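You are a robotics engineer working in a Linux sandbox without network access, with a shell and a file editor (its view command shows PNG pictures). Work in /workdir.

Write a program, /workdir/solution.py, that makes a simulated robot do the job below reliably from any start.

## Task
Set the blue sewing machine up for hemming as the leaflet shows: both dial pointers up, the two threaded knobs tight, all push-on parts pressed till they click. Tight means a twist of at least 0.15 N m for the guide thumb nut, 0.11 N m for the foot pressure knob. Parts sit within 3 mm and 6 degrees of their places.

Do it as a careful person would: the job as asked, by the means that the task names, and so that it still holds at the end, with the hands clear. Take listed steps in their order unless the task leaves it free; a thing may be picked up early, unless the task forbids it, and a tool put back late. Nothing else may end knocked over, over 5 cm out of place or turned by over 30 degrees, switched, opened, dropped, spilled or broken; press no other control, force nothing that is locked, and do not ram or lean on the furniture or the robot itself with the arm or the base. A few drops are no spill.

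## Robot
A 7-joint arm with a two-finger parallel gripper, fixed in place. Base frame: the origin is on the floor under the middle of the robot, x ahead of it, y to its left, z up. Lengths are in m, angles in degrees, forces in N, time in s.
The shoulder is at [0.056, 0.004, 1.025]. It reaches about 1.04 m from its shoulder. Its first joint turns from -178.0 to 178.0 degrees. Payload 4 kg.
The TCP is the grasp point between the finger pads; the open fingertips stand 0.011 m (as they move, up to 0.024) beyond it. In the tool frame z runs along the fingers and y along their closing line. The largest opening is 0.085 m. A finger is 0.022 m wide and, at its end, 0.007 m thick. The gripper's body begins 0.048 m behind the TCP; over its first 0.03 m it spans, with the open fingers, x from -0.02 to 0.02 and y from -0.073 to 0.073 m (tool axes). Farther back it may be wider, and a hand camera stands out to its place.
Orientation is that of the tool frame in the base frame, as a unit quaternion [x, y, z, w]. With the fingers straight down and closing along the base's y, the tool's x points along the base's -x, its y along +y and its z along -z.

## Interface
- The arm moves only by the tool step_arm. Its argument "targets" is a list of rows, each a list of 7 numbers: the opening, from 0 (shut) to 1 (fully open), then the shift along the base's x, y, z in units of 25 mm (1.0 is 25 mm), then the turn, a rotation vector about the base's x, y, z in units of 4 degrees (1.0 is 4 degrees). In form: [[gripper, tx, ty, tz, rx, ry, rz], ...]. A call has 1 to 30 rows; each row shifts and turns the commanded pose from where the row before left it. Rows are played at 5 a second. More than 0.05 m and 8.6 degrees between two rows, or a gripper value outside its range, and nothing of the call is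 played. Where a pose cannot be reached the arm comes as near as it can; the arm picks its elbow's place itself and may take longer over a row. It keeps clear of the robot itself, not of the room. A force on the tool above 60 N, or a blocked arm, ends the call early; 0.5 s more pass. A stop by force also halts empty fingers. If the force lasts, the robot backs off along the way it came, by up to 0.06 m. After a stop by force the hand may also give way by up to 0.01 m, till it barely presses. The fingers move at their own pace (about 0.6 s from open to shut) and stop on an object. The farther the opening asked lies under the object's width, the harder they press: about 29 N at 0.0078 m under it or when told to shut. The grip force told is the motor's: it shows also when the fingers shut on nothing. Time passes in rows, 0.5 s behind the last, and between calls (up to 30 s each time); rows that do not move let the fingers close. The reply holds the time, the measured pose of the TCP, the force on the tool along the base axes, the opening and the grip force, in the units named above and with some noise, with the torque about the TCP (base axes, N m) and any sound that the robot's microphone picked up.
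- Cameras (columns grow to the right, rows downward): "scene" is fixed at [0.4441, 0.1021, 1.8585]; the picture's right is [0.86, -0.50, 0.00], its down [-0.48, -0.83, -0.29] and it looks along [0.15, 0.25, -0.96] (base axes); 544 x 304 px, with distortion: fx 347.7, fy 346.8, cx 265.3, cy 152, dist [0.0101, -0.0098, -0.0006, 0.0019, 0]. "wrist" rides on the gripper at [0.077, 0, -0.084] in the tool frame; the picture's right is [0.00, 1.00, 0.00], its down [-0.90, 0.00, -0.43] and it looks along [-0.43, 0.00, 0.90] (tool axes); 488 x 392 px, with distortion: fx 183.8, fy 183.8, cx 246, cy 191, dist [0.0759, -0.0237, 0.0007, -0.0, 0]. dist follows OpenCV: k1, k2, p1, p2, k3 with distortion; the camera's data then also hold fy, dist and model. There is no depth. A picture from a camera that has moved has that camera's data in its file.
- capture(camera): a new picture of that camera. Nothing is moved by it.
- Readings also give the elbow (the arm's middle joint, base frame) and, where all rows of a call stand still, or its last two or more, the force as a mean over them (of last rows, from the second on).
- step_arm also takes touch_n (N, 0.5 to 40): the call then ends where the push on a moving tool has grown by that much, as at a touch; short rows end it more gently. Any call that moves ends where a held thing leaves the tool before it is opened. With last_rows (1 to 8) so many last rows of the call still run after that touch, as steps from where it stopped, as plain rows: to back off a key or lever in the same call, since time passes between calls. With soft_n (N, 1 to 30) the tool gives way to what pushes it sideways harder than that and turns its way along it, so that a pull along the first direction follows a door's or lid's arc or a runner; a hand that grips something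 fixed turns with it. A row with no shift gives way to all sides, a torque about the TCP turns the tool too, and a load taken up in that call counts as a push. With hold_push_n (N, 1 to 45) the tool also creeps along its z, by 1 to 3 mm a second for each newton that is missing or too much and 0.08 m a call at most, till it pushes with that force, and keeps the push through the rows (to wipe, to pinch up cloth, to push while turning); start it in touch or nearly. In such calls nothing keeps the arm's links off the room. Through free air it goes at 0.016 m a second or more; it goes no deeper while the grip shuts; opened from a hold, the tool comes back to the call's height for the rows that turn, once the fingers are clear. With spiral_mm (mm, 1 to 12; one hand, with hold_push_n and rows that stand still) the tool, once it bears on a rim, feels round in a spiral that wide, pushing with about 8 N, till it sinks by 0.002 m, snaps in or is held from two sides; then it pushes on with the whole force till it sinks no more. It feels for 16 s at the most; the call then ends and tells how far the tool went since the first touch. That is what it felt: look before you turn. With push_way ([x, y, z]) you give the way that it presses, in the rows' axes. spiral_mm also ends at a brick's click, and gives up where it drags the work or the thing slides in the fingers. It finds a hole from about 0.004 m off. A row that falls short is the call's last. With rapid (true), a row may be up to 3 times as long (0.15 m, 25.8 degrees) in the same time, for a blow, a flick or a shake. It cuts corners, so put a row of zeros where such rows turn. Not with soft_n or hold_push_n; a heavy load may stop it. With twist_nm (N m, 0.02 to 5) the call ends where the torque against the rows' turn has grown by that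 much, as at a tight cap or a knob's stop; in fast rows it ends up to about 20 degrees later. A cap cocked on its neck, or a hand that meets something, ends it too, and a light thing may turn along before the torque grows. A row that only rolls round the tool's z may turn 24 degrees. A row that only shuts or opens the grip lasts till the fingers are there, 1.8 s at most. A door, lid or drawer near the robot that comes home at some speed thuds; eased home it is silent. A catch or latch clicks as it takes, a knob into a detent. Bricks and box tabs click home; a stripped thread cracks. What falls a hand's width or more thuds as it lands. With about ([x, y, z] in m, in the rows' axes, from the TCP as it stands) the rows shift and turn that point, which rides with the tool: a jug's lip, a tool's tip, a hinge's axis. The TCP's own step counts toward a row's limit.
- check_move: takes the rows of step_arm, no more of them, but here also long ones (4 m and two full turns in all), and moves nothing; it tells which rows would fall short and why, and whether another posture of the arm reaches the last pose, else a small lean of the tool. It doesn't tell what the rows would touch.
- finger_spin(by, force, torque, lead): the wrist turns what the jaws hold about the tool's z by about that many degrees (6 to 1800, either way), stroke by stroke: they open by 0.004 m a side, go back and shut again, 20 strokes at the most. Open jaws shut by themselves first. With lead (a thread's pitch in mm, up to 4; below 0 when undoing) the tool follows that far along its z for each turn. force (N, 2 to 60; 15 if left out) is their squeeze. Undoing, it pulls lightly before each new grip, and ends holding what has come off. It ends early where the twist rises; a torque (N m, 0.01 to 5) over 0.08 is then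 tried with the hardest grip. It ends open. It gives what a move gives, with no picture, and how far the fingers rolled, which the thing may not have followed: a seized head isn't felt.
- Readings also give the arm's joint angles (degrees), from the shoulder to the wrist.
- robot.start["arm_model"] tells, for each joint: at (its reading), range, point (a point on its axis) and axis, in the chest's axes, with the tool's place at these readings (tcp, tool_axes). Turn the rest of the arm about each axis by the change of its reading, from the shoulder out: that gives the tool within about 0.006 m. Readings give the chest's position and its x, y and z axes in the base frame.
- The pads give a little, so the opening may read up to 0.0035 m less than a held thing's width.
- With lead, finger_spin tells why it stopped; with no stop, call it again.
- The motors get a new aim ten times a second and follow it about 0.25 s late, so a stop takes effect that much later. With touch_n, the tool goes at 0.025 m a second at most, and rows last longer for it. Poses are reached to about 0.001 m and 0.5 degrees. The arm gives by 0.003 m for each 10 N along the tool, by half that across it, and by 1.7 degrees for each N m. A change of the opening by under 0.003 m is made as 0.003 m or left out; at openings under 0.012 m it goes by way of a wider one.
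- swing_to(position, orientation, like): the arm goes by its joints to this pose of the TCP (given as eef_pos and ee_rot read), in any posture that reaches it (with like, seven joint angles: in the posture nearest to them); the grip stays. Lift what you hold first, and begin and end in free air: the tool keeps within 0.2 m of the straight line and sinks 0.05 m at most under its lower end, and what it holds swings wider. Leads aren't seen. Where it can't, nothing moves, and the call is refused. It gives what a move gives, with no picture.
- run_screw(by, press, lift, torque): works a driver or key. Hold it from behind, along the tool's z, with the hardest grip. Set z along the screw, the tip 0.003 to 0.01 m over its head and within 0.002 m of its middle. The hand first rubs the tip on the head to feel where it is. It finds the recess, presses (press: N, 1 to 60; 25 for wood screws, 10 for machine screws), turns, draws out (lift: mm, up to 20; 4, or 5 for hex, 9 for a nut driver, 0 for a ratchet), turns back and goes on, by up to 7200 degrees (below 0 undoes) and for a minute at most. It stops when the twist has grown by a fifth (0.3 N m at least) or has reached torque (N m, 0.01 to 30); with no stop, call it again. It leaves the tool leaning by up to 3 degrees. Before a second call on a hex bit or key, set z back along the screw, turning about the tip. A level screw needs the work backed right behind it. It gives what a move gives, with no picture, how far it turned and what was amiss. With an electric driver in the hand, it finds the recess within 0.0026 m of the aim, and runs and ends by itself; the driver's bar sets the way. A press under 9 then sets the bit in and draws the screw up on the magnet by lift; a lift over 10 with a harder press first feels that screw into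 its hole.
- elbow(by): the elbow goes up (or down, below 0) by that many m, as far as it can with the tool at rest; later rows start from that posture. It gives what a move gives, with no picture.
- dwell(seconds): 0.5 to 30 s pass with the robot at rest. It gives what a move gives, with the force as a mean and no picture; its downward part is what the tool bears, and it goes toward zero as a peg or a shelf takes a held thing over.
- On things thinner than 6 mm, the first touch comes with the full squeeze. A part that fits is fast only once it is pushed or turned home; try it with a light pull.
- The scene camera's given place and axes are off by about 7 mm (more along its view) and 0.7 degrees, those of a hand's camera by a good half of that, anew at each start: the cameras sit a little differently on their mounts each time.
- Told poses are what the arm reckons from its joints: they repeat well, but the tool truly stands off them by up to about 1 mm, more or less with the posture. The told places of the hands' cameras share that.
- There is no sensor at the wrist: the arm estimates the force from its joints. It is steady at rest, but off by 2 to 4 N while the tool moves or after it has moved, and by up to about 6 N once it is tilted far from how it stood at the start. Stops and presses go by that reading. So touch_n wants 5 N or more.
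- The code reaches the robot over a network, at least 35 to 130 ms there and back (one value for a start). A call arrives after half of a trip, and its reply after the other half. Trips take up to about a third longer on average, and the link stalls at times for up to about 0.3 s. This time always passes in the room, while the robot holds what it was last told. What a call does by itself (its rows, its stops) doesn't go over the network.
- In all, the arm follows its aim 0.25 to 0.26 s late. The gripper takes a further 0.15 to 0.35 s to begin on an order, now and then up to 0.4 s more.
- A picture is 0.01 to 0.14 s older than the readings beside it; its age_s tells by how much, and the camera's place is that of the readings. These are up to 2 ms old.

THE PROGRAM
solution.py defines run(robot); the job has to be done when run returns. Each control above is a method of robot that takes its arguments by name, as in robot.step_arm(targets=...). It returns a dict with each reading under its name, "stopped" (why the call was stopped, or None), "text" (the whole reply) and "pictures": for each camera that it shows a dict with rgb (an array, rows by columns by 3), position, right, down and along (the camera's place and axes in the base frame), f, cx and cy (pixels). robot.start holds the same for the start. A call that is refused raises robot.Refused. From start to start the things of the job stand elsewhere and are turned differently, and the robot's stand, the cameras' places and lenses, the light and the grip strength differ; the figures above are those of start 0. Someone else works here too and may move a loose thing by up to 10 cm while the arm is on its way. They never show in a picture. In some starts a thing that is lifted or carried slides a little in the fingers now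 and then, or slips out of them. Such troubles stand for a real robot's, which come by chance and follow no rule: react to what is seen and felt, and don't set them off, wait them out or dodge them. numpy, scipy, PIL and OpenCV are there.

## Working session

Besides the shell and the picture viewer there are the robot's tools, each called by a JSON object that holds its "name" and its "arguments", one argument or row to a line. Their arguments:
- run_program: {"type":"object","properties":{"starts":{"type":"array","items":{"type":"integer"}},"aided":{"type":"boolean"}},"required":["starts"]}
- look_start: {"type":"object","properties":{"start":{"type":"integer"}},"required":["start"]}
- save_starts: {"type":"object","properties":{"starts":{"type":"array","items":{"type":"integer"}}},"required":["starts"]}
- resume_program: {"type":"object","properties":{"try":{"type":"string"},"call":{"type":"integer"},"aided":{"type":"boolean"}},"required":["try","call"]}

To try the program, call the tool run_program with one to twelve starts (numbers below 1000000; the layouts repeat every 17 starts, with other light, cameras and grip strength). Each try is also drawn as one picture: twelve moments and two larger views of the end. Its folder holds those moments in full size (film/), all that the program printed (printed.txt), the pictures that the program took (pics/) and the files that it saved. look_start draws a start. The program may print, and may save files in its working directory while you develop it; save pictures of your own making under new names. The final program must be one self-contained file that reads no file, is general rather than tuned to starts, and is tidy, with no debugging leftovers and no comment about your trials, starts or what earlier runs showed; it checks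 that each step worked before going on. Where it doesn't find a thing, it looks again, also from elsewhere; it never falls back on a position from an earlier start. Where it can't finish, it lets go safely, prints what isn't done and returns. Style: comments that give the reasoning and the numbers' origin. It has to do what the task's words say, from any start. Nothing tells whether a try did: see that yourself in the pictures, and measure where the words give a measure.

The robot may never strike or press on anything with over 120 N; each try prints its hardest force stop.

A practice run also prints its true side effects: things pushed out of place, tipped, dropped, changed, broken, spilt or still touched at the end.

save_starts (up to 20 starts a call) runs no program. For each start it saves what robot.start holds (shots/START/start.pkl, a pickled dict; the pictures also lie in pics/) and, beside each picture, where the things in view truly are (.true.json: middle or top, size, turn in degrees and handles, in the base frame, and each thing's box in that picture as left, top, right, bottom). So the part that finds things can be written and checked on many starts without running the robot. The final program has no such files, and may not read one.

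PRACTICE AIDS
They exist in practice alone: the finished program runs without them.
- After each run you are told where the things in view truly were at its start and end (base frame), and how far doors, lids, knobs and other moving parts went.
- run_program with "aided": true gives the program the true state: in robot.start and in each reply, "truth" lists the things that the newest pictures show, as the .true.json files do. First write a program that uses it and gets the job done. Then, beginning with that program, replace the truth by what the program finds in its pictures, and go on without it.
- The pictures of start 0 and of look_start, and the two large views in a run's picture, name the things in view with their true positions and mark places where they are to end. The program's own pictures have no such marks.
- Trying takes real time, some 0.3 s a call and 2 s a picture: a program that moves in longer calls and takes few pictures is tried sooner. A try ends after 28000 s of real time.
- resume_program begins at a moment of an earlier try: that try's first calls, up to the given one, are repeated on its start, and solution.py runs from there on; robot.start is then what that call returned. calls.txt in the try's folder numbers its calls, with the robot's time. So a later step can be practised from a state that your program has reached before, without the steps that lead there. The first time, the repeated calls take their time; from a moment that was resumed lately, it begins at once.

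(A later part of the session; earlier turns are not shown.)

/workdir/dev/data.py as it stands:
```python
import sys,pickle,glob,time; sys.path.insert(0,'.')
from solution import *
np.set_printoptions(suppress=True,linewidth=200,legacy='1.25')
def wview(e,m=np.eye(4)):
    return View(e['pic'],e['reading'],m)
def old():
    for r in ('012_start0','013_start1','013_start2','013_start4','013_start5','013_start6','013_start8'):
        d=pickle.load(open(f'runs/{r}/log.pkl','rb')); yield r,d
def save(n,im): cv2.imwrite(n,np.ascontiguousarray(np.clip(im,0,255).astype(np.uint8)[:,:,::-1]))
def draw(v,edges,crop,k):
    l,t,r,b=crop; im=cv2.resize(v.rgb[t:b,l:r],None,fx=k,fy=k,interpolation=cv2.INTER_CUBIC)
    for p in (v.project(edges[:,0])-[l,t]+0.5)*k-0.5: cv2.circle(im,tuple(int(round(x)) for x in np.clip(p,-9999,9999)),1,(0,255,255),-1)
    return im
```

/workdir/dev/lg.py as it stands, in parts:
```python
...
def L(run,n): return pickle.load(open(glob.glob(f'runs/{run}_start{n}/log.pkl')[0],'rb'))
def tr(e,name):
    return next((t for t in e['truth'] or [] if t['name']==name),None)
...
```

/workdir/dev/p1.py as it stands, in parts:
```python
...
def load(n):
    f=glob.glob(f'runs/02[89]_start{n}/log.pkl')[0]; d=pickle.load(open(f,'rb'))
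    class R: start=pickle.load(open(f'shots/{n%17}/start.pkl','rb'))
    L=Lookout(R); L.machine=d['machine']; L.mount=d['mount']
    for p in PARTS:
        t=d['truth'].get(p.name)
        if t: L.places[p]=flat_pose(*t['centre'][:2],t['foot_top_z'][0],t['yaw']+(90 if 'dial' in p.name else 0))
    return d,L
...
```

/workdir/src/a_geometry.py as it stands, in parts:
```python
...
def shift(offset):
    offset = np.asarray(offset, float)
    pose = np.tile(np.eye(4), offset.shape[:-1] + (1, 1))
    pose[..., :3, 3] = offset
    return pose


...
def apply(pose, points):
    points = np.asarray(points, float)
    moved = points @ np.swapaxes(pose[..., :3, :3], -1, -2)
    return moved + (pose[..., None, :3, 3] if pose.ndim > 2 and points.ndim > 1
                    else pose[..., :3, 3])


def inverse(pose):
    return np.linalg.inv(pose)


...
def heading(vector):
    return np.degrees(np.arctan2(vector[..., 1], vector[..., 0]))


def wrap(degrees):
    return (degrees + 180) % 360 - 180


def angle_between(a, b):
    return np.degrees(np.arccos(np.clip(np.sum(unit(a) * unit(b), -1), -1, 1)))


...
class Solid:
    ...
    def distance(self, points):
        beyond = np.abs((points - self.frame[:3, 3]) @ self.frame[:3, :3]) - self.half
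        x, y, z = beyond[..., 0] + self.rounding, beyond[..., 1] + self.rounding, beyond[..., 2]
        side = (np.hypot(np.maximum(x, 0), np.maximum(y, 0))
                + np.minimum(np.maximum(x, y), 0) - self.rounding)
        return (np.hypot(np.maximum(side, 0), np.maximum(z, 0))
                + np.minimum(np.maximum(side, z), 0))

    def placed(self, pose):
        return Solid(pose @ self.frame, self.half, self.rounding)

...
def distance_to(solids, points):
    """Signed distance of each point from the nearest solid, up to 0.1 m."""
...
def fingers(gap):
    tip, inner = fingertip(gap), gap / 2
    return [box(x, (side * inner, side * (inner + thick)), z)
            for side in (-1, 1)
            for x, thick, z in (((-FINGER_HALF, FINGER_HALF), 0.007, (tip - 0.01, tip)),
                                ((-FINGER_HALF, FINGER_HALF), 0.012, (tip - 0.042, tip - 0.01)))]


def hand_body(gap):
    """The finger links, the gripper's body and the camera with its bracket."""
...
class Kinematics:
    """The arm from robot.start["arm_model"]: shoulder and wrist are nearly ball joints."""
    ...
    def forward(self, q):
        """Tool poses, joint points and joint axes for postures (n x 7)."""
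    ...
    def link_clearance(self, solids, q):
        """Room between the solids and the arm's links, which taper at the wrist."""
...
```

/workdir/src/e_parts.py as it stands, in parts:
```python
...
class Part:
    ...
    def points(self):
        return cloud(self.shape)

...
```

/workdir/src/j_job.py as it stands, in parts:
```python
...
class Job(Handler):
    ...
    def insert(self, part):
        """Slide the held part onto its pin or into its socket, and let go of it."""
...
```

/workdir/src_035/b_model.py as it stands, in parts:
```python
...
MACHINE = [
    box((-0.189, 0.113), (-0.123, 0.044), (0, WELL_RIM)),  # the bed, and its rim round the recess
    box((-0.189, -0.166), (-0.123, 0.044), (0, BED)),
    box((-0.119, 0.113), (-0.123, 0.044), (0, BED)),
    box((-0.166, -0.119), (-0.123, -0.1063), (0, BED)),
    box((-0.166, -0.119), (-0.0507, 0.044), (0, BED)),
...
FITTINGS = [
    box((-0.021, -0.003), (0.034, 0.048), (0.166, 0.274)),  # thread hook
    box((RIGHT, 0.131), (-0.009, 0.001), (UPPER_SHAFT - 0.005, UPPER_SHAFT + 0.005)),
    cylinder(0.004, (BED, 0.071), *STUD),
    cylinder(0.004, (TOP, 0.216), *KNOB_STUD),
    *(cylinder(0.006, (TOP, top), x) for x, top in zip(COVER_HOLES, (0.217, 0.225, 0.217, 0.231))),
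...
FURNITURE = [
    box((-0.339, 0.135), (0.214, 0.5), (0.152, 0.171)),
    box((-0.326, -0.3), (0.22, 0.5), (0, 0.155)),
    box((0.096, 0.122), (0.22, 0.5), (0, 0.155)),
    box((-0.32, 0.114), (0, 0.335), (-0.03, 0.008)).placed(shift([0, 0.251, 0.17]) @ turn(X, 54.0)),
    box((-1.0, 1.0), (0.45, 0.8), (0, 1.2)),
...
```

```bash
cd /workdir && export OMP_NUM_THREADS=1 OPENBLAS_NUM_THREADS=1 && cat > /tmp/q.py <<'EOF'
import sys; sys.path.insert(0,'dev')
from lg import *
for f in sorted(glob.glob('runs/034_start*/log.pkl')+glob.glob('runs/040_start*/log.pkl')):
    d=pickle.load(open(f,'rb')); Mi=inverse(d['machine'])
    for name in ('length dial','stitch dial'):
        C=[c for c in d['calls'] if c['part']==name and c['stack']=='s/insert']
        if not C: continue
        E=[e for e in d['log'] if e['held']==name]
        if not E: continue
        g=E[-1]['grasp']; out=''
        for c in C:
            if 'hold_push_n' in c['opt'] or c['opt'].get('touch_n')==7 or 'heard' in c['text']:
                P=Mi@c['tool']@inverse(g)
                out+=f" {c['opt'].get('hold_push_n','t')}{'s' if 'spiral_mm' in c['opt'] else ''}:{P[1,3]*1e3:.1f}"+('*' if 'snap' in c['text'] else '')+('POP' if 'pop' in c['text'] else '')
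        T=[tr(e,name) for e in d['log'] if e['reading']['time_s']>C[-1]['t'] and tr(e,name)]
        T0=tr(E[-1],name); P=Mi@C[2]['tool']@inverse(g)
        print(f[5:16],name[:2],f"g{np.median([c['ff'] for c in d['calls'] if c['ff']>15]):.0f} lean{angle_between(g[:3,2],-Z):.0f} az{heading(g[:3,0]):.0f}",T0 and (apply(Mi,T0['centre'])[[0,2]]*1e3).round(1),T0 and T0['tilt'],out,'=>',T and ((apply(Mi,T[-1]['centre'])*1e3).round(1),T[-1]['tilt']))
EOF
python3 /tmp/q.py
```

```text
034_start34 le g29 lean24 az135 [75.6 98.8] 90  t:-53.0 12:-45.9 20:-43.4* 1:-43.5 => (array([ 74.9, -54.8,  97.8]), 90)
034_start34 st g29 lean24 az150 [ 76.3 165.8] 90  t:-46.1 12:-45.8 20:-44.9* 1:-44.8 => (array([ 74.9, -54.8, 165.8]), 90)
034_start35 le g36 lean24 az150 [75.5 98. ] 90  t:-47.1 12:-45.3 20:-45.2 27:-43.7 3:-43.8 3:-43.8 27:-43.8 3:-43.8 3:-43.7 27:-43.8* 1:-44.0 => (array([ 75.5, -54. ,  99. ]), 90)
034_start35 st g36 lean24 az-60 [ 76.5 166. ] 90  t:-53.5 25s:-43.7* => (array([ 75.5, -54. , 167. ]), 90)
034_start36 le g26 lean36 az135 [76.  98.6] 90  t:-45.9 12:-45.5 20:-44.3 27:-43.8 3:-43.9 3:-43.9 27:-43.8 3:-43.9 3:-44.0 27:-43.7 3:-43.9 3:-43.8 27:-43.5 3:-43.6 3:-43.6 27:-43.2* 1:-43.3 => (array([ 75.3, -53.6,  98.6]), 90)
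034_start36 st g26 lean48 az-75 [ 76.  165.6] 90  t:-53.3 25s:-44.4* => (array([ 75.3, -53.6, 166.6]), 90)
034_start37 le g40 lean24 az-135 [74.5 98.5] 90  t:-65.0 25s:-54.6 t:-61.7 25s:-42.4* => (array([ 75.2, -54. ,  98.5]), 90)
034_start37 st g40 lean24 az165 [ 75.9 165.5] 89  t:-52.4 12:-45.1 20:-44.0* 1:-44.1 => (array([ 75.2, -54. , 166.5]), 90)
034_start38 le g28 lean24 az150 [75.6 99.1] 90  t:-46.3 12:-46.0 20:-44.9* 1:-45.0 t:-46.7POP => (array([ 75.6, -56.2,  98.1]), 90)
034_start38 st g28 lean24 az165 [ 75.6 165.1] 90  t:-46.5 12:-46.4 20:-46.2 27:-43.5* 1:-43.5 => (array([ 74.6, -54.2, 166.1]), 90)
034_start39 le g42 lean60 az135 [77.4 99. ] 90  t:-46.4 12:-46.2 20:-45.1* 1:-45.1 => (array([ 75.3, -54.4,  98. ]), 90)
034_start39 st g42 lean36 az60 [ 74.6 166. ] 90  t:-45.9 12:-45.8 20:-45.6 27:-44.5* 1:-44.6 => (array([ 75.3, -54.4, 166. ]), 90)
034_start40 le g28 lean48 az-150 [75.8 98.2] 90  t:-46.0 12:-45.7 20:-45.4 27:-43.5 3:-43.6 3:-43.7 27:-43.5 3:-43.6 3:-44.0 27:-43.7 3:-43.8 3:-43.7 27:-43.6* 1:-43.7 t:-44.5POP => (array([ 74.8, -55.9,  98.2]), 90)
034_start40 st g28 lean36 az-105 [ 74.8 165.2] 90  t:-45.9 12:-45.7 20:-45.5 27:-44.6* 1:-44.6 => (array([ 74.8, -53.9, 166.2]), 90)
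034_start41 le g32 lean48 az165 [75.4 98.5] 90  t:-45.4 12:-45.2 20:-45.0 27:-43.7* 1:-43.7 => (array([ 75.4, -53.9,  98.5]), 90)
034_start41 st g32 lean36 az165 [ 76.8 165.5] 90  t:-45.8 12:-45.6 20:-45.3 27:-43.0* 1:-43.1 => (array([ 75.4, -53.9, 166.5]), 90)
034_start42 le g32 lean48 az-135 [76.2 99. ] 90  t:-60.9 25s:-43.3 12:-43.2 20:-43.3 27:-42.8 3:-42.8 3:-42.8 27:-42.6 3:-42.6 3:-42.6 27:-42.5* 1:-42.4 => (array([ 75.2, -54. ,  98. ]), 90)
034_start42 st g32 lean36 az-75 [ 76.2 165. ] 90  t:-45.8 12:-45.6 20:-44.4* 1:-44.5 => (array([ 75.2, -54. , 166. ]), 90)
034_start43 le g30 lean48 az-135 [74.8 99. ] 90  t:-45.4 12:-45.3 20:-45.1 27:-43.8* 1:-43.8 => (array([ 74.8, -54. ,  99. ]), 90)
034_start43 st g30 lean36 az-120 [ 75.8 165. ] 90  t:-53.5 25s:-44.0* 1:-44.1 => (array([ 74.8, -54. , 167. ]), 90)
034_start45 le g36 lean24 az-165 [75.7 98.6] 90  t:-46.0 12:-45.6 20:-44.4* 1:-44.4 => (array([ 75. , -54.8,  98.6]), 90)
034_start45 st g36 lean24 az165 [ 75.7 166.6] 90  t:-46.1 12:-45.8 20:-44.8* 1:-44.8 => (array([ 75. , -54.8, 166.6]), 90)
040_start63 le g34 lean60 az120 [76.1 98.4] 90  t:-44.8 12:-44.4 20:-43.4* 1:-43.5 => (array([ 74.1, -53.4,  98.4]), 90)
040_start63 st g34 lean36 az-60 [ 74.1 165.4] 90  t:-52.2 12:-44.1 20:-43.1* 1:-43.1 => (array([ 74.1, -53.4, 166.4]), 90)
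040_start64 le g32 lean24 az150 [75.5 97.6] 90  t:-53.1 12:-46.2 20:-46.0 27:-42.9* 1:-42.9 t:-43.9POP => (array([ 75.5, -56. ,  98.6]), 90)
040_start64 st g32 lean24 az60 [ 75.5 166.6] 90  t:-46.0 12:-45.7 20:-44.2* 1:-44.2 => (array([ 74.8, -53.9, 166.6]), 90)
040_start65 le g30 lean24 az-150 [74.8 99.3] 90  t:-46.2 12:-46.1 20:-46.0 27:-44.9* 1:-45.0 => (array([ 74.8, -54.5,  98.3]), 90)
040_start65 st g30 lean24 az135 [ 74.8 166.3] 89  t:-53.1 12:-46.1 20:-45.9 27:-43.5* 1:-43.5 => (array([ 74.8, -54.5, 166.3]), 90)
040_start66 le g40 lean48 az135 [75.6 98.4] 90  t:-46.0 12:-45.9 20:-44.8* 1:-44.9 => (array([ 75.7, -54. ,  98.4]), 90)
040_start66 st g40 lean36 az60 [ 75.6 165.4] 90  t:-46.0 12:-45.9 20:-45.7 27:-44.8* 1:-44.9 => (array([ 75.7, -54. , 166.4]), 90)
040_start67 le g43 lean36 az135 [75.3 98.1] 90  t:-44.5 12:-44.3 20:-44.2 27:-43.3* 1:-43.4 => (array([ 75.3, -54.1,  99.1]), 90)
040_start67 st g43 lean24 az45 [ 74.6 166.1] 90  t:-45.2 12:-44.9 20:-44.0* 1:-44.1 => (array([ 75.3, -54.1, 167.1]), 90)
040_start68 le g27 lean24 az135 [76.  98.9] 90  t:-45.6 12:-45.4 20:-45.3 27:-41.3* 1:-41.4 t:-42.2POP => (array([ 75.3, -58.3,  97.9]), 100)
040_start68 st g27 lean24 az150 [ 76.  166.9] 90  t:-45.5 12:-45.2 20:-45.0 27:-44.1* 1:-44.2 => (array([ 75.3, -54.1, 166.9]), 90)
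040_start69 le g41 lean24 az-165 [76.1 97.5] 90  t:-51.8 12:-45.3 20:-45.1 27:-43.9* 1:-43.9 => (array([ 75.2, -54.4,  98.5]), 90)
040_start69 st g41 lean24 az-60 [ 76.1 166.5] 90  t:-46.0 12:-45.7 20:-45.6 27:-44.5* 1:-44.5 => (array([ 76.2, -54.4, 166.5]), 90)
040_start70 le g34 lean36 az135 [75.3 98.3] 90  t:-46.0 12:-45.8 20:-45.6 27:-44.5* 1:-44.4 t:-46.0POP => (array([ 76. , -55.4,  98.3]), 90)
040_start70 st g34 lean48 az-75 [ 76.7 165.3] 91  t:-46.3 12:-46.2 20:-46.0 27:-44.8* 1:-44.8 => (array([ 75.3, -54.7, 166.3]), 90)
040_start71 le g44 lean24 az-135 [74.4 98.2] 90  t:-46.0 12:-45.8 20:-44.7* 1:-44.7 => (array([ 75.1, -54.7,  98.2]), 90)
040_start71 st g44 lean24 az165 [ 75.1 166.2] 90  t:-45.7 12:-45.5 20:-45.3 27:-43.3* 1:-43.4 => (array([ 75.1, -54.7, 166.2]), 90)
040_start72 le g34 lean24 az150 [75.6 99.5] 90  t:-54.0 25s:-44.5* => (array([ 74.6, -53.8,  98.5]), 90)
040_start72 st g34 lean24 az165 [ 74.6 166.5] 90  t:-46.6 12:-46.5 20:-46.0 27:-44.5* 1:-44.6 => (array([ 74.6, -53.8, 166.5]), 90)
040_start73 le g43 lean60 az135 [76.3 98.7] 90  t:-45.7 12:-45.4 20:-44.4* 1:-44.4 => (array([ 74.9, -54.2,  98.7]), 90)
040_start73 st g43 lean36 az60 [ 74.9 165.7] 90  t:-46.1 12:-45.8 20:-44.8* 1:-44.8 => (array([ 74.9, -54.2, 166.7]), 90)
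040_start74 le g34 lean48 az-150 [75.2 98.3] 90  t:-46.2 12:-45.9 20:-44.8* 1:-44.8 => (array([ 75.3, -54.2,  98.3]), 90)
040_start74 st g34 lean36 az-105 [ 75.2 165.3] 90  t:-51.9 12:-45.8 20:-45.6 27:-44.8* 1:-44.8 => (array([ 75.3, -54.2, 166.3]), 90)
```

```bash
cd /workdir && export OMP_NUM_THREADS=1 OPENBLAS_NUM_THREADS=1 && cat > /tmp/q2.py <<'EOF'
import sys; sys.path.insert(0,'dev')
from lg import *
d=L('040','73'); Mi=inverse(d['machine'])
arm=Kinematics(d['start'])
for c in d['calls']:
    if c['part']=='guide thumb nut' and 'touch' in c['text'] and c['stack']=='s/pick':
        T=Mi@c['tool']; print((T*[1,1,1,1e3]).round(2)[:3], c['q'], (np.array(c['F'])@Mi[:3,:3].T).round(1),(np.array(c['T'])@Mi[:3,:3].T).round(2))
        S=MACHINE+FITTINGS+FURNITURE
        for dz in (0,-0.005,-0.04):
          for k,s in enumerate(fingers(.033)+hand_body(.033)):
            P=apply(shift(dz*Z)@T,s.points(0.003)); D=np.array([o.distance(P) for o in S]); i,j=np.unravel_index(D.argmin(),D.shape)
            if D.min()<0.012: print(dz,k,i,round(D.min()*1e3,1),(P[j]*1e3).round(), (s.points(.003)[j]*1e3).round())
        pts=apply(Mi,arm.forward(c['q'][None])[1][0]); print((pts*1e3).round())
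        print(arm.link_clearance([o.placed(d['machine']) for o in S],c['q'][None]))
        break
d=L('034','39'); Mi=inverse(d['machine'])
for c in d['calls']:
    if c['part']=='guide thumb nut' and c['stack']=='s/pick' and 385<c['t']<415:
        T=Mi@c['tool']; print((T*[1,1,1,1e3]).round(2)[:3].tolist(), c['q'],c['text'][:300])
EOF
python3 /tmp/q2.py
```

```text
[[0.0, 1.0, -0.0, -156.62], [0.91, -0.0, -0.41, 63.54], [-0.41, 0.0, -0.91, 84.49]] [-27.2  74.4  -0.4  21.4  -7.2 107.2 -19. ] 
[[0.0, 1.0, -0.0, -156.55], [0.91, -0.0, -0.41, 63.62], [-0.41, 0.0, -0.91, 84.59]] [-27.2  74.4  -0.4  21.4  -7.2 107.2 -19. ] 
[[-0.0, 1.0, 0.0, -156.69], [0.91, 0.0, -0.41, 64.75], [-0.41, -0.0, -0.91, 52.89]] [-27.1  75.9  -0.3  23.5  -7.  103.4 -18. ] stops so far: 1, the hardest at 60 N stopped in row 3: the force on the tool passed its limit at 60 N (the readings are from after the stop); the commanded pose is now the measured one
[[0.0, 1.0, -0.0, -156.12], [0.91, -0.0, -0.41, 69.41], [-0.41, -0.0, -0.91, 84.99]] [-27.3  76.3  -0.2  16.7  -7.5 109.8 -18.8] stops so far: 1, the hardest at 60 N
[[-0.0, 1.0, -0.0, -156.97], [0.91, -0.0, -0.41, 68.42], [-0.41, -0.0, -0.91, 42.39]] [-27.2  77.9  -0.1  20.8  -7.4 104.1 -18.1] stops so far: 1, the hardest at 60 N
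[[-0.0, 1.0, -0.0, -156.05], [0.91, -0.0, -0.41, 69.06], [-0.41, -0.0, -0.91, 39.99]] [-27.3  78.1  -0.1  20.7  -7.4 104.  -18. ] stops so far: 1, the hardest at 60 N
[[-0.0, 1.0, 0.01, -156.9], [0.92, 0.01, -0.4, 68.35], [-0.4, 0.01, -0.92, 29.59]] [-26.9  78.7   0.2  21.4  -7.  102.8 -17.7] stops so far: 1, the hardest at 60 N
[[-0.0, 1.0, 0.01, -156.9], [0.92, 0.01, -0.4, 68.35], [-0.4, 0.01, -0.92, 30.49]] [-26.9  78.6   0.2  21.3  -7.  102.9 -17.7] stops so far: 1, the hardest at 60 N
[[-0.0, 1.0, 0.01, -157.25], [0.92, 0.01, -0.4, 68.71], [-0.4, 0.01, -0.92, 85.19]] [-26.9  76.1   0.1  17.1  -7.2 109.6 -18.6] stops so far: 1, the hardest at 60 N
```

```bash
cd /workdir && export OMP_NUM_THREADS=1 OPENBLAS_NUM_THREADS=1 && cat > /tmp/q.py <<'EOF'
import sys; sys.path.insert(0,'dev')
from lg import *
for f in sorted(glob.glob('runs/034_start*/log.pkl')+glob.glob('runs/040_start*/log.pkl')):
    d=pickle.load(open(f,'rb')); Mi=inverse(d['machine'])
    for name in ('length dial',):
        C=[c for c in d['calls'] if c['part']==name and c['stack']=='s/insert']
        if not C: continue
        E=[e for e in d['log'] if e['held']==name]
        if not E: continue
        g=E[-1]['grasp']; a,b,c=C[-4:-1]; out=''
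        T=Mi@b['tool']; room=min(distance_to(MACHINE[:5],apply(T,s.points(.004))).min() for s in fingers(.048)+hand_body(.048))
        out=f"F{(np.array(a['F'])@Mi[:3,:3].T).round(0)} F{(np.array(b['F'])@Mi[:3,:3].T).round(0)} T{(np.array(b['T'])@Mi[:3,:3].T).round(2)} F{(np.array(c['F'])@Mi[:3,:3].T).round(0)} T{(np.array(c['T'])@Mi[:3,:3].T).round(2)} d{((c['tool']-b['tool'])[:3,3]@Mi[:3,:3].T*1e3).round(1)} r{(Rotation.from_matrix((Mi@c['tool']@inverse(Mi@b['tool']))[:3,:3]).as_rotvec(degrees=True)).round(1)} room{room*1e3:.0f}"+('POP' if 'pop' in c['text'] else '')
        print(f[14:16],f"l{angle_between(g[:3,2],-Z):.0f} az{heading(g[:3,0]):.0f}",out)
EOF
python3 /tmp/q.py; sed -i "s/and 'touch' in c\['text'\] and/and 'force on the tool changed' in c['text'] and/" /tmp/q2.py; python3 /tmp/q2.py | head -40 | cut -c1-200
```

```text
34 l24 az135 F[ -4. -18.   3.] F[-1.  0. -1.] T[-0.11  0.37  0.22] F[ 1.  3. -2.] T[-0.13  0.33  0.39] d[ 1.   1.1 -0.5] r[-0. -0. -0.] room5
35 l24 az150 F[-10. -29.   9.] F[-1. -1.  5.] T[-0.08 -0.   -0.26] F[ 1. -1.  3.] T[-0.22  0.04 -0.16] d[ 0.  -1.2 -1.1] r[ 0.1 -0.  -0.5] room0
36 l36 az135 F[ -2. -27.   3.] F[-0. -2. -3.] T[-0.3   0.42  0.51] F[ 3.  1. -0.] T[-0.17  0.35  0.32] d[0. 0. 0.] r[0.1 0.1 0.1] room12
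37 l24 az-135 F[-0.  3.  0.] F[ 0.  2. -2.] T[ 0.13 -0.11 -0.2 ] F[0. 4. 2.] T[-0.    0.06 -0.24] d[0.3 0.4 0.9] r[-0.   0.2  0. ] room-8
38 l24 az150 F[ -6. -19.   6.] F[1. 1. 1.] T[-0.19  0.1   0.37] F[ 0. -1.  0.] T[ 0.09 -0.05  0.19] d[ 0.4 -1.7 -0.2] r[ 0.2 -0.5  0. ] room15POP
39 l60 az135 F[  0. -20.   3.] F[-2. -2.  0.] T[-0.02  0.29  0.3 ] F[-0.  1.  1.] T[-0.21  0.04  0.16] d[1.3 0.4 1.1] r[ 0.2 -0.2 -0.4] room12
40 l48 az-150 F[  1. -27.  -1.] F[ 1.  1. -4.] T[ 0.11 -0.55  0.01] F[-1. -2. -4.] T[ 0.34 -0.33 -0.23] d[-0.  -0.8  0.1] r[ 0.1  0.4 -0.1] room11POP
41 l48 az165 F[ -1. -27.   7.] F[-0.  0. -0.] T[ 0.02  0.09 -0.21] F[-1. -1.  2.] T[-0.02  0.06 -0.34] d[ 0.9 -1.8  0.3] r[ 0.2  0.3 -0.1] room23
42 l48 az-135 F[  4. -25.   2.] F[ 5. -1. -1.] T[ 0.06 -0.1   0.15] F[ 4. -0. -0.] T[-0.02  0.05  0.2 ] d[-0.9 -0.8  0. ] r[-0. -0. -0.] room-4
43 l48 az-135 F[ -3. -27.   4.] F[-2. -1. -1.] T[ 0.29 -0.4  -0.2 ] F[ 0. -3. -1.] T[ 0.35 -0.07  0.04] d[-0.3 -2.   0. ] r[-0. -0. -0.] room11
45 l24 az-165 F[ -7. -19.   2.] F[-1. -1. -4.] T[ 0.15 -0.09 -0.15] F[-2.  2. -3.] T[ 0.31 -0.28 -0.17] d[0.1 2.  0.7] r[ 0.6 -0.1  0.1] room20
63 l60 az120 F[  3. -19.   3.] F[-1. -0.  2.] T[0.03 0.07 0.39] F[1. 1. 0.] T[-0.12  0.11  0.23] d[ 2.1  1.1 -1. ] r[-0.  -0.1 -0.3] room7
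64 l24 az150 F[ -6. -27.   7.] F[2. 1. 1.] T[0.15 0.42 0.11] F[ 0. -1.  2.] T[ 0.09  0.16 -0.15] d[ 0.4 -1.  -0.4] r[-0.  -0.6  0. ] room16POP
65 l24 az-150 F[ -4. -28.   4.] F[ 6. -0. -2.] T[0.09 0.3  0.12] F[ 4. -1. -3.] T[0.24 0.28 0.29] d[-0.8 -0.8  0. ] r[-0.   0.   0.4] room13
66 l48 az135 F[ -4. -20.   0.] F[-4. -1. -2.] T[ 0.33  0.17 -0.22] F[-3. -2. -2.] T[ 0.22  0.01 -0.38] d[ 1.  -0.4  0.1] r[-0.  0.  0.] room12
67 l36 az135 F[ -7. -27.   7.] F[-2.  1.  2.] T[-0.4  -0.02 -0.29] F[-2.  0.  1.] T[-0.29 -0.12 -0.36] d[ 0.   0.  -0.1] r[-0.  0. -0.] room10
68 l24 az135 F[ -6. -25.   3.] F[-0.  1. -2.] T[0.54 0.09 0.09] F[-0. -2. -1.] T[0.49 0.05 0.13] d[ 0.4 -0.8  0.2] r[ 0.2 -0.4 -0. ] room4POP
69 l24 az-165 F[ -9. -27.   6.] F[ 0. -1. -0.] T[0.17 0.21 0.2 ] F[-1. -2. -1.] T[ 0.02 -0.1   0.12] d[-0.2 -2.5 -1.1] r[ 0.5 -0.1 -0. ] room22
70 l36 az135 F[ -1. -26.   4.] F[-0. -1. -1.] T[-0.04  0.2  -0.44] F[ 1. -4. -0.] T[ 0.07  0.21 -0.41] d[ 0.4 -1.6  0.1] r[ 0.2 -0.8 -0.1] room4POP
71 l24 az-135 F[ -3. -21.   0.] F[ 0. -2. -1.] T[ 0.51 -0.04 -0.12] F[-1.  0. -1.] T[0.51 0.07 0.09] d[-0.1  0.   0. ] r[ 0.1 -0.1  0.3] room4
72 l24 az150 F[-3. -3.  2.] F[-2. -3.  0.] T[-0.38 -0.2   0.02] F[-1. -2.  0.] T[-0.28 -0.27 -0.03] d[0.1 0.  0. ] r[ 0.  -0.1  0.1] room15
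73 l60 az135 F[  1. -21.   2.] F[-1.  0. -0.] T[0.13 0.14 0.14] F[ 0. -0. -1.] T[0.21 0.06 0.02] d[ 1.3 -0.5  0.1] r[ 0.3 -0.4 -0.1] room12
74 l48 az-150 F[ -0. -20.   3.] F[-1.  1. -0.] T[ 0.01 -0.23  0.06] F[-1. -1.  1.] T[-0.17 -0.1  -0.02] d[-0.9 -0.8 -0.1] r[-0.   0.1  0.1] room15
[[  -0.      1.     -0.   -156.75]
 [   0.91    0.     -0.41   62.92]
 [  -0.41   -0.     -0.91   72.91]] [-24.8  74.3  13.   23.8 -19.  105.7 -15.4] [-1.6  0.7  1.2] [-0.28 -0.19  0.11]
0 0 1 1.0 [-173.   43.   56.] [-11. -16.  23.]
0 1 1 10.6 [-173.   47.   65.] [-11. -16.  13.]
0 2 4 0.9 [-133.   43.   56.] [-11.  24.  23.]
0 3 4 10.6 [-128.   47.   65.] [-11.  28.  13.]
0 12 6 11.5 [-168.   46.  172.] [-56. -11. -83.]
-0.005 0 1 -0.7 [-180.   43.   51.] [-11. -24.  23.]
-0.005 1 1 6.1 [-173.   47.   60.] [-11. -16.  13.]
-0.005 2 4 -0.7 [-140.   43.   51.] [-11.  16.  23.]
-0.005 3 4 6.1 [-128.   47.   60.] [-11.  28.  13.]
-0.005 12 6 11.5 [-168.   46.  167.] [-56. -11. -83.]
-0.04 0 0 -0.7 [-180.   43.   16.] [-11. -24.  23.]
-0.04 1 0 3.4 [-185.   47.   25.] [-11. -28.  13.]
-0.04 2 4 -0.7 [-140.   43.   16.] [-11.  16.  23.]
-0.04 3 4 3.4 [-140.   47.   25.] [-11.  16.  13.]
-0.04 4 1 10.2 [-187.   54.   57.] [-18. -30. -19.]
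-0.04 7 4 10.2 [-140.   54.   57.] [-18.  16. -19.]
-0.04 12 6 11.5 [-168.   46.  132.] [-56. -11. -83.]
-0.04 14 20 10.7 [-111.  203.  159.] [  77.   46. -172.]
[[  65. -493.  157.]
 [  70. -491.  286.]
 [   6. -298.  343.]
 [ -70. -110.  398.]
 [-129.   88.  369.]
 [-156.  189.  356.]
 [-157.  121.  203.]]
[0.042]
[[0.0, 1.0, -0.0, -156.62], [0.91, -0.0, -0.41, 63.54], [-0.41, 0.0, -0.91, 84.49]] [-27.2  74.4  -0.4  21.4  -7.2 107.2 -19. ] 
[[0.0, 1.0, -0.0, -156.55], [0.91, -0.0, -0.41, 63.62], [-0.41, 0.0, -0.91, 84.59]] [-27.2  74.4  -0.4  21.4  -7.2 107.2 -19. ] 
[[-0.0, 1.0, 0.0, -156.69], [0.91, 0.0, -0.41, 64.75], [-0.41, -0.0, -0.91, 52.89]] [-27.1  75.9  -0.3  23.5  -7.  103.4 -18. ] stops so far: 1, the hardest at 60 N stopped in row 3: the force on the 
[[0.0, 1.0, -0.0, -156.12], [0.91, -0.0, -0.41, 69.41], [-0.41, -0.0, -0.91, 84.99]] [-27.3  76.3  -0.2  16.7  -7.5 109.8 -18.8] stops so far: 1, the hardest at 60 N
[[-0.0, 1.0, -0.0, -156.97], [0.91, -0.0, -0.41, 68.42], [-0.41, -0.0, -0.91, 42.39]] [-27.2  77.9  -0.1  20.8  -7.4 104.1 -18.1] stops so far: 1, the hardest at 60 N
[[-0.0, 1.0, -0.0, -156.05], [0.91, -0.0, -0.41, 69.06], [-0.41, -0.0, -0.91, 39.99]] [-27.3  78.1  -0.1  20.7  -7.4 104.  -18. ] stops so far: 1, the hardest at 60 N
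[[-0.0, 1.0, 0.01, -156.9], [0.92, 0.01, -0.4, 68.35], [-0.4, 0.01, -0.92, 29.59]] [-26.9  78.7   0.2  21.4  -7.  102.8 -17.7] stops so far: 1, the hardest at 60 N
[[-0.0, 1.0, 0.01, -156.9], [0.92, 0.01, -0.4, 68.35], [-0.4, 0.01, -0.92, 30.49]] [-26.9  78.6   0.2  21.3  -7.  102.9 -17.7] stops so far: 1, the hardest at 60 N
[[-0.0, 1.0, 0.01, -157.25], [0.92, 0.01, -0.4, 68.71], [-0.4, 0.01, -0.92, 85.19]] [-26.9  76.1   0.1  17.1  -7.2 109.6 -18.6] stops so far: 1, the hardest at 60 N
```

```bash
cd /workdir && export OMP_NUM_THREADS=1 OPENBLAS_NUM_THREADS=1 && python3 dev/lg.py 040 67 knob 'feel$' | cut -c1-150; python3 dev/lg.py 040 66 knob 'feel$|wind$' | cut -c1-150 | tail -42
```

```text
1252 feel st1 touch=14.431782106327635 [-142.5   -2.8  267.5] F [0 0 3] Tz0.16 g0.0 
1254 feel st7 touch=7 [-142.6   -2.7  254.1] F [ 0 -1  3] Tz0.04 g0.0 stop 7: touch
1527 feel st1 touch=13.412310562561766 [-142.1   -2.5  267.1] F [ 1 -1  0] Tz0.16 g0.0 
1528 feel st1 touch=16 [-142.6   -3.7  266.7] F [0 0 0] Tz0.13 g0.0 
1530 feel st7 touch=7 [-142.5   -3.   248.1] F [ 0 -1  1] Tz0.01 g0.0 stop 7: touch
1589 feel st1 touch=14.661324772583615 [-141.6   -2.8  266.5] F [0 0 1] Tz0.09 g0.0 
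1590 feel st1 touch=16 [-143.4   -2.3  267.8] F [0 0 0] Tz0.12 g0.0 
1592 feel st7 touch=7 [-142.7   -3.7  249.5] F [ 0 -1  2] Tz0.10 g0.0 stop 7: touch
1697 feel st1 touch=13.714142842854285 [-142.3   -3.2  266.9] F [0 0 1] Tz0.15 g0.0 
1698 feel st1 touch=16 [-143.    -2.2  267.2] F [0 0 0] Tz0.07 g0.0 
1700 feel st7 touch=7 [-142.4   -3.6  248. ] F [0 0 2] Tz0.04 g0.0 stop 7: touch
1759 feel st1 touch=13.519615242270664 [-142.2   -3.1  267.9] F [1 0 1] Tz0.16 g0.0 
1760 feel st1 touch=16 [-142.1   -3.   266.7] F [ 1  0 -1] Tz0.13 g0.0 
1762 feel st7 touch=7 [-142.1   -2.5  248.1] F [1 0 1] Tz-0.05 g0.0 stop 7: touch
1529 wind st1  [-146.9   -0.3  237.6] F [-2 -2 -1] Tz-0.26 g34.8 
1532 wind st14  [-145.4   -6.9  236.7] F [0 0 0] Tz-0.11 g34.8 
1534 wind st1  [-145.3   -6.7  236.9] F [-1 -1  1] Tz-0.10 g25.2 
1537 wind st12  [-147.    -0.9  236.7] F [-1 -2  0] Tz-0.04 g25.2 
1538 wind st1  [-147.5   -0.9  236.9] F [-2 -1  0] Tz-0.03 g34.8 
1541 wind st14  [-145.3   -7.4  236.4] F [-1 -1  0] Tz-0.28 g34.8 
1543 wind st1  [-145.6   -7.1  236.7] F [-3  0  1] Tz-0.23 g25.2 
1546 wind st12  [-147.4   -0.5  236.5] F [-2 -3 -1] Tz-0.14 g25.2 
1547 wind st1  [-147.4   -0.5  236.5] F [-2 -2 -1] Tz-0.16 g34.8 
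1550 wind st14  [-145.6   -7.1  236.2] F [-1 -1  0] Tz-0.03 g34.8 
1552 wind st1  [-145.5   -7.   236.1] F [-1 -1  0] Tz-0.02 g25.2 
1555 wind st12  [-147.9   -0.2  235.9] F [-2 -3 -1] Tz0.30 g24.8 
1556 wind st1  [-147.1   -0.2  236.3] F [-1 -3  1] Tz-0.29 g34.8 
1559 wind st14  [-145.5   -7.   235.8] F [-3 -1 -1] Tz-0.04 g34.8 
1560 wind st2  [-145.2   -7.   272.4] F [ 0 -1  0] Tz-0.04 g34.8 
1584 feel st1 touch=16.28785644455472 [-142.    -2.3  266.4] F [-2  0  0] Tz0.12 g0.0 
1585 feel st1 touch=16 [-142.9   -3.2  267.5] F [-3  1  0] Tz0.10 g0.0 
1587 feel st7 touch=7 [-142.4   -2.6  247.1] F [-3 -1  1] Tz0.01 g0.0 stop 7: touch
1612 wind st1  [-145.1   -6.8  266.6] F [-2  0  0] Tz-0.25 g34.8 
1613 wind st1 touch=14.94164878389476 [-144.8   -7.2  248.2] F [-3 -1  1] Tz-0.07 g34.8 
1614 wind st1 touch=16 [-144.5   -6.1  247.9] F [-2 -1  2] Tz-0.10 g34.8 
1615 wind st3 touch=8 [-144.9   -7.   235.1] F [-2 -3  1] Tz-0.21 g34.8 
1616 wind st1  [-145.1   -6.8  235.6] F [-4 -1  1] Tz-0.16 g25.2 
1620 wind st12  [-147.9   -0.2  235.5] F [-2 -2 -1] Tz0.28 g24.8 
1621 wind st1  [-146.7   -0.1  236.7] F [-1 -2  0] Tz-0.25 g34.8 
1624 wind st14  [-146.1   -7.   236.1] F [-2 -1  0] Tz-0.32 g34.8 
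1625 wind st1  [-145.9   -7.1  236.2] F [-2 -1  1] Tz-0.28 g25.2 
1628 wind st12  [-155.5    3.8  236.5] F [-16   7   0] Tz0.14 g21.3 
1630 wind st1  [-159.4    6.6  239.1] F [-3 -3 -1] Tz0.03 g34.8 
1634 wind st14  [-138.7   -7.9  235.4] F [-9 13  1] Tz-0.24 g36.7 
1635 wind st1  [-143.9   -5.1  236.3] F [-15  16   3] Tz-0.21 g25.2 
1638 wind st12  [-155.     3.3  237.2] F [-23  23  -3] Tz0.04 g21.6 
1640 wind st1  [-155.5    3.6  237.1] F [-2 -1 -2] Tz-0.30 g34.8 
1644 wind st14  [-142.7  -15.5  233.5] F [-17   8  -3] Tz-0.09 g36.7 
1645 wind st1  [-131.5  -25.4  234.2] F [ -1 -14   5] Tz-0.02 g0.0 
1648 wind st12  [-148.2  -27.4  234.7] F [-18 -29   6] Tz0.01 g0.0 
1649 wind st1  [-133.8   -6.   235.8] F [ 0 -2  2] Tz0.01 g37.6 
1653 wind st14  [-145.8   -9.5  237.1] F [-1 -1  3] Tz0.02 g37.6 
1654 wind st2  [-145.8   -9.9  264. ] F [-1 -3 -1] Tz-0.31 g35.2 
1678 feel st1 touch=15.275961335348208 [-142.7   -2.9  266.6] F [-1 -1 -1] Tz-0.10 g0.0 
1679 feel st1 touch=16 [-142.6   -2.7  268.1] F [-2 -2 -1] Tz-0.09 g0.0 
1682 feel st7 touch=7 [-142.3   -2.5  248.3] F [-2 -1  2] Tz-0.09 g0.0 stop 7: touch
```

```bash
cd /workdir && export OMP_NUM_THREADS=1 OPENBLAS_NUM_THREADS=1 && cat > dev/st.py <<'EOF'
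# st.py run : per knob, the strokes: lateral offset of the stroke end (mm) / gap loss, and force after the return
import sys; sys.path.insert(0,'dev')
from lg import *
for f in sorted(sum((glob.glob(f'runs/{r}_start*/log.pkl') for r in sys.argv[1:]),[])):
    d=pickle.load(open(f,'rb')); Mi=inverse(d['machine'])
    for name in ('guide thumb nut','foot pressure knob'):
        C=[c for c in d['calls'] if c['part']==name and c['stack']=='s/screw/wind']
        S=[i for i,c in enumerate(C) if c['n']>=4 and c['rows'][0][0]==0]
        if not S: continue
        ref=np.median([C[i]['tool'][:3,3] for i in S[:12]],0); g=np.median([C[i]['gap'] for i in S[:12]]); F=np.median([C[i+2]['F'] for i in S[:12]],0)
        o=[f"{np.linalg.norm((C[i]['tool'][:3,3]-ref)[:2])*1e3:.0f}"+(f"g{(g-C[i]['gap'])*1e3:.1f}" if g-C[i]['gap']>.0007 else '')+(f"F{np.linalg.norm(C[i+2]['F']-F):.0f}" if i+2<len(C) and np.linalg.norm(C[i+2]['F']-F)>6 else '') for i in S]
        H=[l.split()[-1] for l in d['lines'] if 'HEIGHT '+name in l]
        print(f[5:8],f[14:-8],name[-4:],f"g{np.median([c['ff'] for c in C if c['ff']>15]):.0f} l{angle_between(C[S[0]]['tool'][:3,2],-Z):.0f} n{len(S)}",' '.join(o[-11:]),'H',' '.join(H),'Tz',' '.join(f"{C[i]['T'][2]:.2f}" for i in S[-6:]))
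EOF
python3 dev/st.py 034 040
```

```text
034 34  nut g29 l36 n31 1 1 0 0 0 0 0 2 1 2 0 H 5.7 0.1 -0.3 -0.2 Tz 0.15 0.18 0.19 0.05 0.06 0.19
034 34 knob g29 l12 n29 0 0 0 0 0 1 0 6g1.2 14g25.2F18 0F11 4F9 H 6.1 0.1 0.0 Tz 0.28 0.09 0.22 0.01 0.10 0.16
034 35  nut g36 l36 n30 1 1 0 0 0 0 0 1 1 1 1 H 6.4 0.4 0.6 Tz 0.05 0.06 0.05 -0.14 -0.07 0.22
034 35 knob g36 l12 n30 0 1 0 0 0 17g24.8 18g24.8 16g24.8 17g24.8 18g24.8 19g24.8 H 6.6 0.9 0.6 Tz -0.13 -0.03 -0.09 -0.07 -0.16 -0.07
034 36  nut g27 l36 n28 1 0 1 0 1 1 0 1 1 1 0 H 5.9 -0.1 -0.2 Tz 0.11 0.21 0.31 0.29 0.33 0.18
034 36 knob g27 l12 n27 0 0 0 0 1 0 0 1 15g25.1F13 10g5.7F29 27g25.1 H 5.7 0.1 -0.1 Tz -0.12 -0.16 0.24 -0.09 0.24 -0.01
034 37  nut g41 l36 n29 0 1 1 0 0 0 0 0 0 0 0 H 6.1 0.4 0.1 Tz -0.13 0.10 0.09 -0.05 0.03 0.06
034 37 knob g41 l12 n30 0 1 0 1 0 8g2.5F7 15g25.2F21 0 8g2.5F8 15g25.2F22 1F12 H 6.3 0.5 1.1 Tz 0.08 -0.05 -0.22 -0.03 0.01 -0.17
034 38  nut g29 l36 n26 0 0 0 0 0 0 0 0 0 0 0 H 5.5 -0.0 -0.3 Tz 0.03 -0.09 0.15 0.10 0.16 0.19
034 38 knob g29 l12 n28 0 0 1 1 0 0 0 1 17g24.9 17g24.9 18g24.9 H 6.0 -0.1 -0.1 Tz 0.00 0.07 0.22 -0.25 0.10 0.03
034 39  nut g43 l30 n35 0 0 1 1 1 1 1 1 1 0 0 H 5.6 0.0 -0.4 -0.4 Tz 0.12 0.58 0.47 0.61 0.49 0.50
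034 39 knob g43 l12 n28 0 1 0 0 0 0 0 2 15g25.2F17 18g25.2 16g25.2 H 5.9 0.0 -0.1 Tz 0.14 0.49 0.43 0.30 0.27 0.21
034 40  nut g28 l36 n28 0 1 0 0 0 0 0 0 0 0 0 H 5.8 -0.2 -0.3 Tz 0.11 0.18 0.20 0.06 0.14 0.35
034 40 knob g28 l12 n29 0 0 0 0 0 0 12g8.4F22 3 12g8.7F17 7 17g25.2 H 6.2 -0.1 -0.0 Tz 0.18 0.11 0.20 -0.15 0.15 -0.16
034 41  nut g32 l36 n29 0 1 1 1 0 0 0 0 0 2 2 H 6.0 0.0 0.1 Tz 0.01 0.10 0.01 0.08 -0.02 0.08
034 41 knob g32 l12 n30 0 0 0 0 0 15g24.8F14 15g24.8F25 5 15g24.8F14 14g16.9F23 13 H 6.3 0.3 -0.0 Tz -0.15 -0.18 0.14 -0.12 -0.14 -0.14
034 42  nut g33 l36 n31 1 0 1 0 0 0 0 0 1 0 0 H 5.7 0.3 -0.1 -0.1 Tz 0.16 0.09 0.33 0.38 0.26 0.30
034 42 knob g33 l12 n28 0 0 0 0 0 1 0 4 14g25.1F21 7 21g25.1 H 6.0 -0.0 -0.0 Tz -0.13 0.18 0.32 0.00 0.24 0.02
034 43  nut g31 l36 n31 0 0 1 0 1 1 1 0 0 0 1 H 6.5 0.7 0.5 Tz 0.21 0.10 0.26 0.10 0.27 0.01
034 43 knob g31 l12 n31 0 0 1 1 10g5.7F21 9g5.1 0 0 1 11g6.0F23 7 H 6.6 0.8 0.9 Tz 0.29 0.33 0.41 0.31 0.17 0.32
034 45  nut g37 l36 n29 0 0 0 1 1 0 2 1 1 1 0 H 6.2 0.2 0.2 Tz -0.21 -0.02 -0.05 0.13 -0.27 0.08
034 45 knob g37 l12 n34 0 16g24.9 18g24.9 19g24.9 0 16g24.9 17g24.9 4 4 4 5 H 6.6 0.5 0.2 0.3 Tz 0.11 -0.08 0.28 0.31 0.27 0.25
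040 63  nut g34 l30 n31 0 0 1 0 1 1 1 1 1 2 1 H 6.5 0.4 0.3 Tz 0.08 0.18 0.17 0.33 0.20 0.14
040 63 knob g34 l12 n31 0 0 0 0 15g25.0F16 14g25.0F27 14 2 3 2 15g25.0F19 H 6.6 0.7 0.6 Tz 0.01 -0.04 0.11 0.09 0.07 0.01
040 64  nut g32 l36 n28 1 0 0 1 1 1 0 1 2 2 0 H 5.8 -0.2 -0.3 Tz 0.05 0.12 0.05 0.12 0.14 0.03
040 64 knob g32 l12 n28 0 0 0 0 0 1 1 0 0 10g4.3F14 12g9.6 H 5.8 -0.2 -0.0 Tz -0.10 0.46 0.46 0.38 -0.11 0.38
040 65  nut g31 l30 n29 0 0 1 0 0 1 2 3 0 1 1 H 6.0 -0.1 -0.2 Tz 0.08 0.08 0.00 0.11 0.10 0.04
040 65 knob g31 l12 n29 0 0 0 0 0 0 15g24.8F14 1 15g24.8F16 10g5.1 15g24.8F17 H 6.2 0.1 -0.0 Tz 0.15 -0.05 0.13 0.03 0.10 -0.12
040 66  nut g41 l24 n34 0 1 0 0 0 0 2 2 2 1 0 H 5.9 -0.1 -0.3 Tz 0.55 0.18 0.25 0.26 0.16 -0.01
040 66 knob g41 l12 n28 0 0 0 0 0 0 1 1 10g3.5F16 9g3.2F18 27g24.8 H 5.8 -0.2 1.0 Tz -0.14 0.30 0.28 0.14 0.04 0.01
040 67  nut g44 l36 n31 0 0 1 0 1 0 1 1 1 1 0 H 6.7 0.8 0.9 Tz 0.35 0.39 0.30 0.30 0.46 0.13
040 67 knob g44 l12 n45 1 1 0 0 0 8g2.6 17g25.3 1 16g25.3F18 9g4.2 17g25.3 H 6.8 0.8 2.2 0.7 0.8 Tz 0.28 -0.03 0.36 0.10 0.47 0.05
040 68  nut g28 l36 n29 0 1 0 0 1 0 1 0 1 1 0 H 6.2 0.1 0.1 Tz 0.36 0.14 0.08 0.07 0.19 0.23
040 68 knob g28 l12 n30 1 1 0 1 0 9g3.5F8 14g25.0F22 0 9g3.2 15g25.0F28 26g25.0 H 6.3 0.7 0.7 Tz 0.16 -0.05 0.04 0.17 0.09 0.18
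040 69  nut g42 l36 n30 1 0 0 0 1 0 0 0 0 1 0 H 6.3 0.3 0.3 Tz 0.49 0.27 0.28 0.30 0.41 0.36
040 69 knob g42 l12 n30 0 0 0 0 0 15g25.2F16 4F15 1 15g25.2F18 4F18 16g25.2 H 6.4 0.4 0.4 Tz 0.09 0.60 0.52 0.20 0.35 0.00
040 70  nut g35 l36 n31 1 0 1 0 1 1 1 1 1 0 1 H 5.6 0.0 -0.4 -0.1 Tz -0.02 -0.17 0.03 -0.01 -0.06 -0.19
040 70 knob g35 l12 n28 0 0 0 0 1 0 0 0 16g25.1F15 2F12 17g25.1 H 6.0 -0.2 0.2 Tz -0.01 0.11 0.28 0.06 0.22 -0.09
040 71  nut g45 l36 n28 1 0 0 0 0 0 1 1 3 0 0 H 6.0 -0.0 -0.0 Tz 0.37 0.30 0.55 0.30 0.29 0.28
040 71 knob g45 l12 n29 0 0 1 0 1 1 15g25.4F18 2 15g25.4F20 19g25.4 16g25.4 H 6.1 0.3 0.2 Tz 0.83 0.31 0.43 0.39 0.15 0.29
040 72  nut g35 l36 n27 0 0 1 0 0 1 0 0 0 0 0 H 5.6 -0.2 -0.2 Tz 0.05 0.06 0.06 0.08 0.06 -0.07
040 72 knob g35 l12 n27 0 0 0 0 0 0 0 0 16g24.8 16g24.8 18g24.8 H 5.7 0.0 -0.2 Tz -0.19 -0.25 0.13 0.04 -0.01 -0.03
040 73 knob g44 l12 n30 0 0 0 0 0 3 17g24.8 9g3.1F16 8g2.8F17 26g24.8 5g1.2 H 6.3 0.1 0.9 Tz 0.36 -0.11 -0.18 0.27 0.06 -0.25
040 74  nut g35 l36 n28 0 1 0 0 1 0 1 0 0 0 0 H 6.0 0.1 0.3 Tz -0.08 0.09 0.03 -0.02 0.00 0.14
040 74 knob g35 l12 n30 0 0 0 1 0 16g24.9 16g24.9 2 9g3.3F15 0F8 17g24.9 H 6.3 0.0 -0.1 Tz -0.14 -0.11 0.02 -0.15 -0.05 -0.12
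```

```bash
cd /workdir && export OMP_NUM_THREADS=1 OPENBLAS_NUM_THREADS=1 && cat > dev/tq.py <<'EOF'
import sys; sys.path.insert(0,'dev')
from lg import *
for name in ('guide thumb nut','foot pressure knob'):
  R=[]
  for f in sorted(sum((glob.glob(f'runs/{r}_start*/log.pkl') for r in sys.argv[1:]),[])):
    d=pickle.load(open(f,'rb'))
    C=[c for c in d['calls'] if c['part']==name and c['stack']=='s/screw/wind']
    S=[i for i,c in enumerate(C) if c['n']>=4 and c['rows'][0][0]==0]
    if not S: continue
    t=np.array([C[i]['T'][2] for i in S]); g=np.median([c['ff'] for c in C if c['ff']>15])
    a=np.array([heading(C[i]['tool'][:3,1]) for i in S]); a=wrap(a-a[0])
    R.append((g,t[-4:].mean()-t[:18].mean(),t[:18].std(),a[-4:].mean()-a[:18].mean()))
  R=np.array(sorted(R)); print(name); print(R.round(2).T); print('torque per N',(R[:,1]/R[:,0]).mean(),(R[:,1]/R[:,0]).std()/len(R)**.5,'deflection',(R[:,3]/R[:,0]).mean()/1.7)
EOF
python3 dev/tq.py 034 040
```

```text
guide thumb nut
[[26.8  27.8  27.8  28.8  28.85 30.8  30.85 31.8  31.9  32.8  33.8  34.7  34.8  34.8  35.8  36.75 40.7  40.7  41.9  42.8  43.85 44.8 ]
 [ 0.17 -0.03  0.1  -0.04  0.01  0.07  0.21  0.05  0.03  0.21  0.07 -0.07  0.01  0.18  0.02  0.14  0.19  0.24  0.13  0.1   0.21  0.01]
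 [ 0.11  0.13  0.14  0.08  0.1   0.11  0.08  0.09  0.08  0.09  0.08  0.09  0.08  0.05  0.06  0.1   0.07  0.1   0.09  0.08  0.08  0.11]
 [ 0.08  0.14  0.3  -0.07  0.07  0.04  0.22  0.03 -0.1   0.28  0.29  0.14  0.03  0.05 -0.05  0.37  0.32  0.06  0.43  0.43  0.47  0.28]]
torque per N 0.0025813482196568173 0.0005568723481021688 deflection 0.0027664167386516345
foot pressure knob
[[26.8  27.8  27.8  28.7  28.8  30.7  30.8  31.75 31.8  32.8  33.8  34.7  34.8  34.8  35.8  36.85 40.8  40.9  41.85 42.8  43.7  43.8  44.9 ]
 [ 0.15  0.03  0.15  0.07  0.19  0.27  0.17  0.09  0.28  0.11  0.13  0.09  0.09  0.12  0.    0.29  0.03  0.24  0.26  0.19  0.26  0.12  0.09]
 [ 0.09  0.05  0.1   0.08  0.08  0.05  0.07  0.06  0.08  0.1   0.05  0.06  0.06  0.05  0.04  0.07  0.06  0.1   0.06  0.07  0.07  0.08  0.1 ]
 [ 4.23  0.62  1.54  4.98  0.55  0.65  1.08  0.88  0.84 12.53  0.2   5.06  3.08  3.21 13.46 15.6   0.39  1.14  1.05  0.97  0.77  0.94  2.83]]
torque per N 0.004299793952123291 0.0005083786986192826 deflection 0.05726096234114331
```

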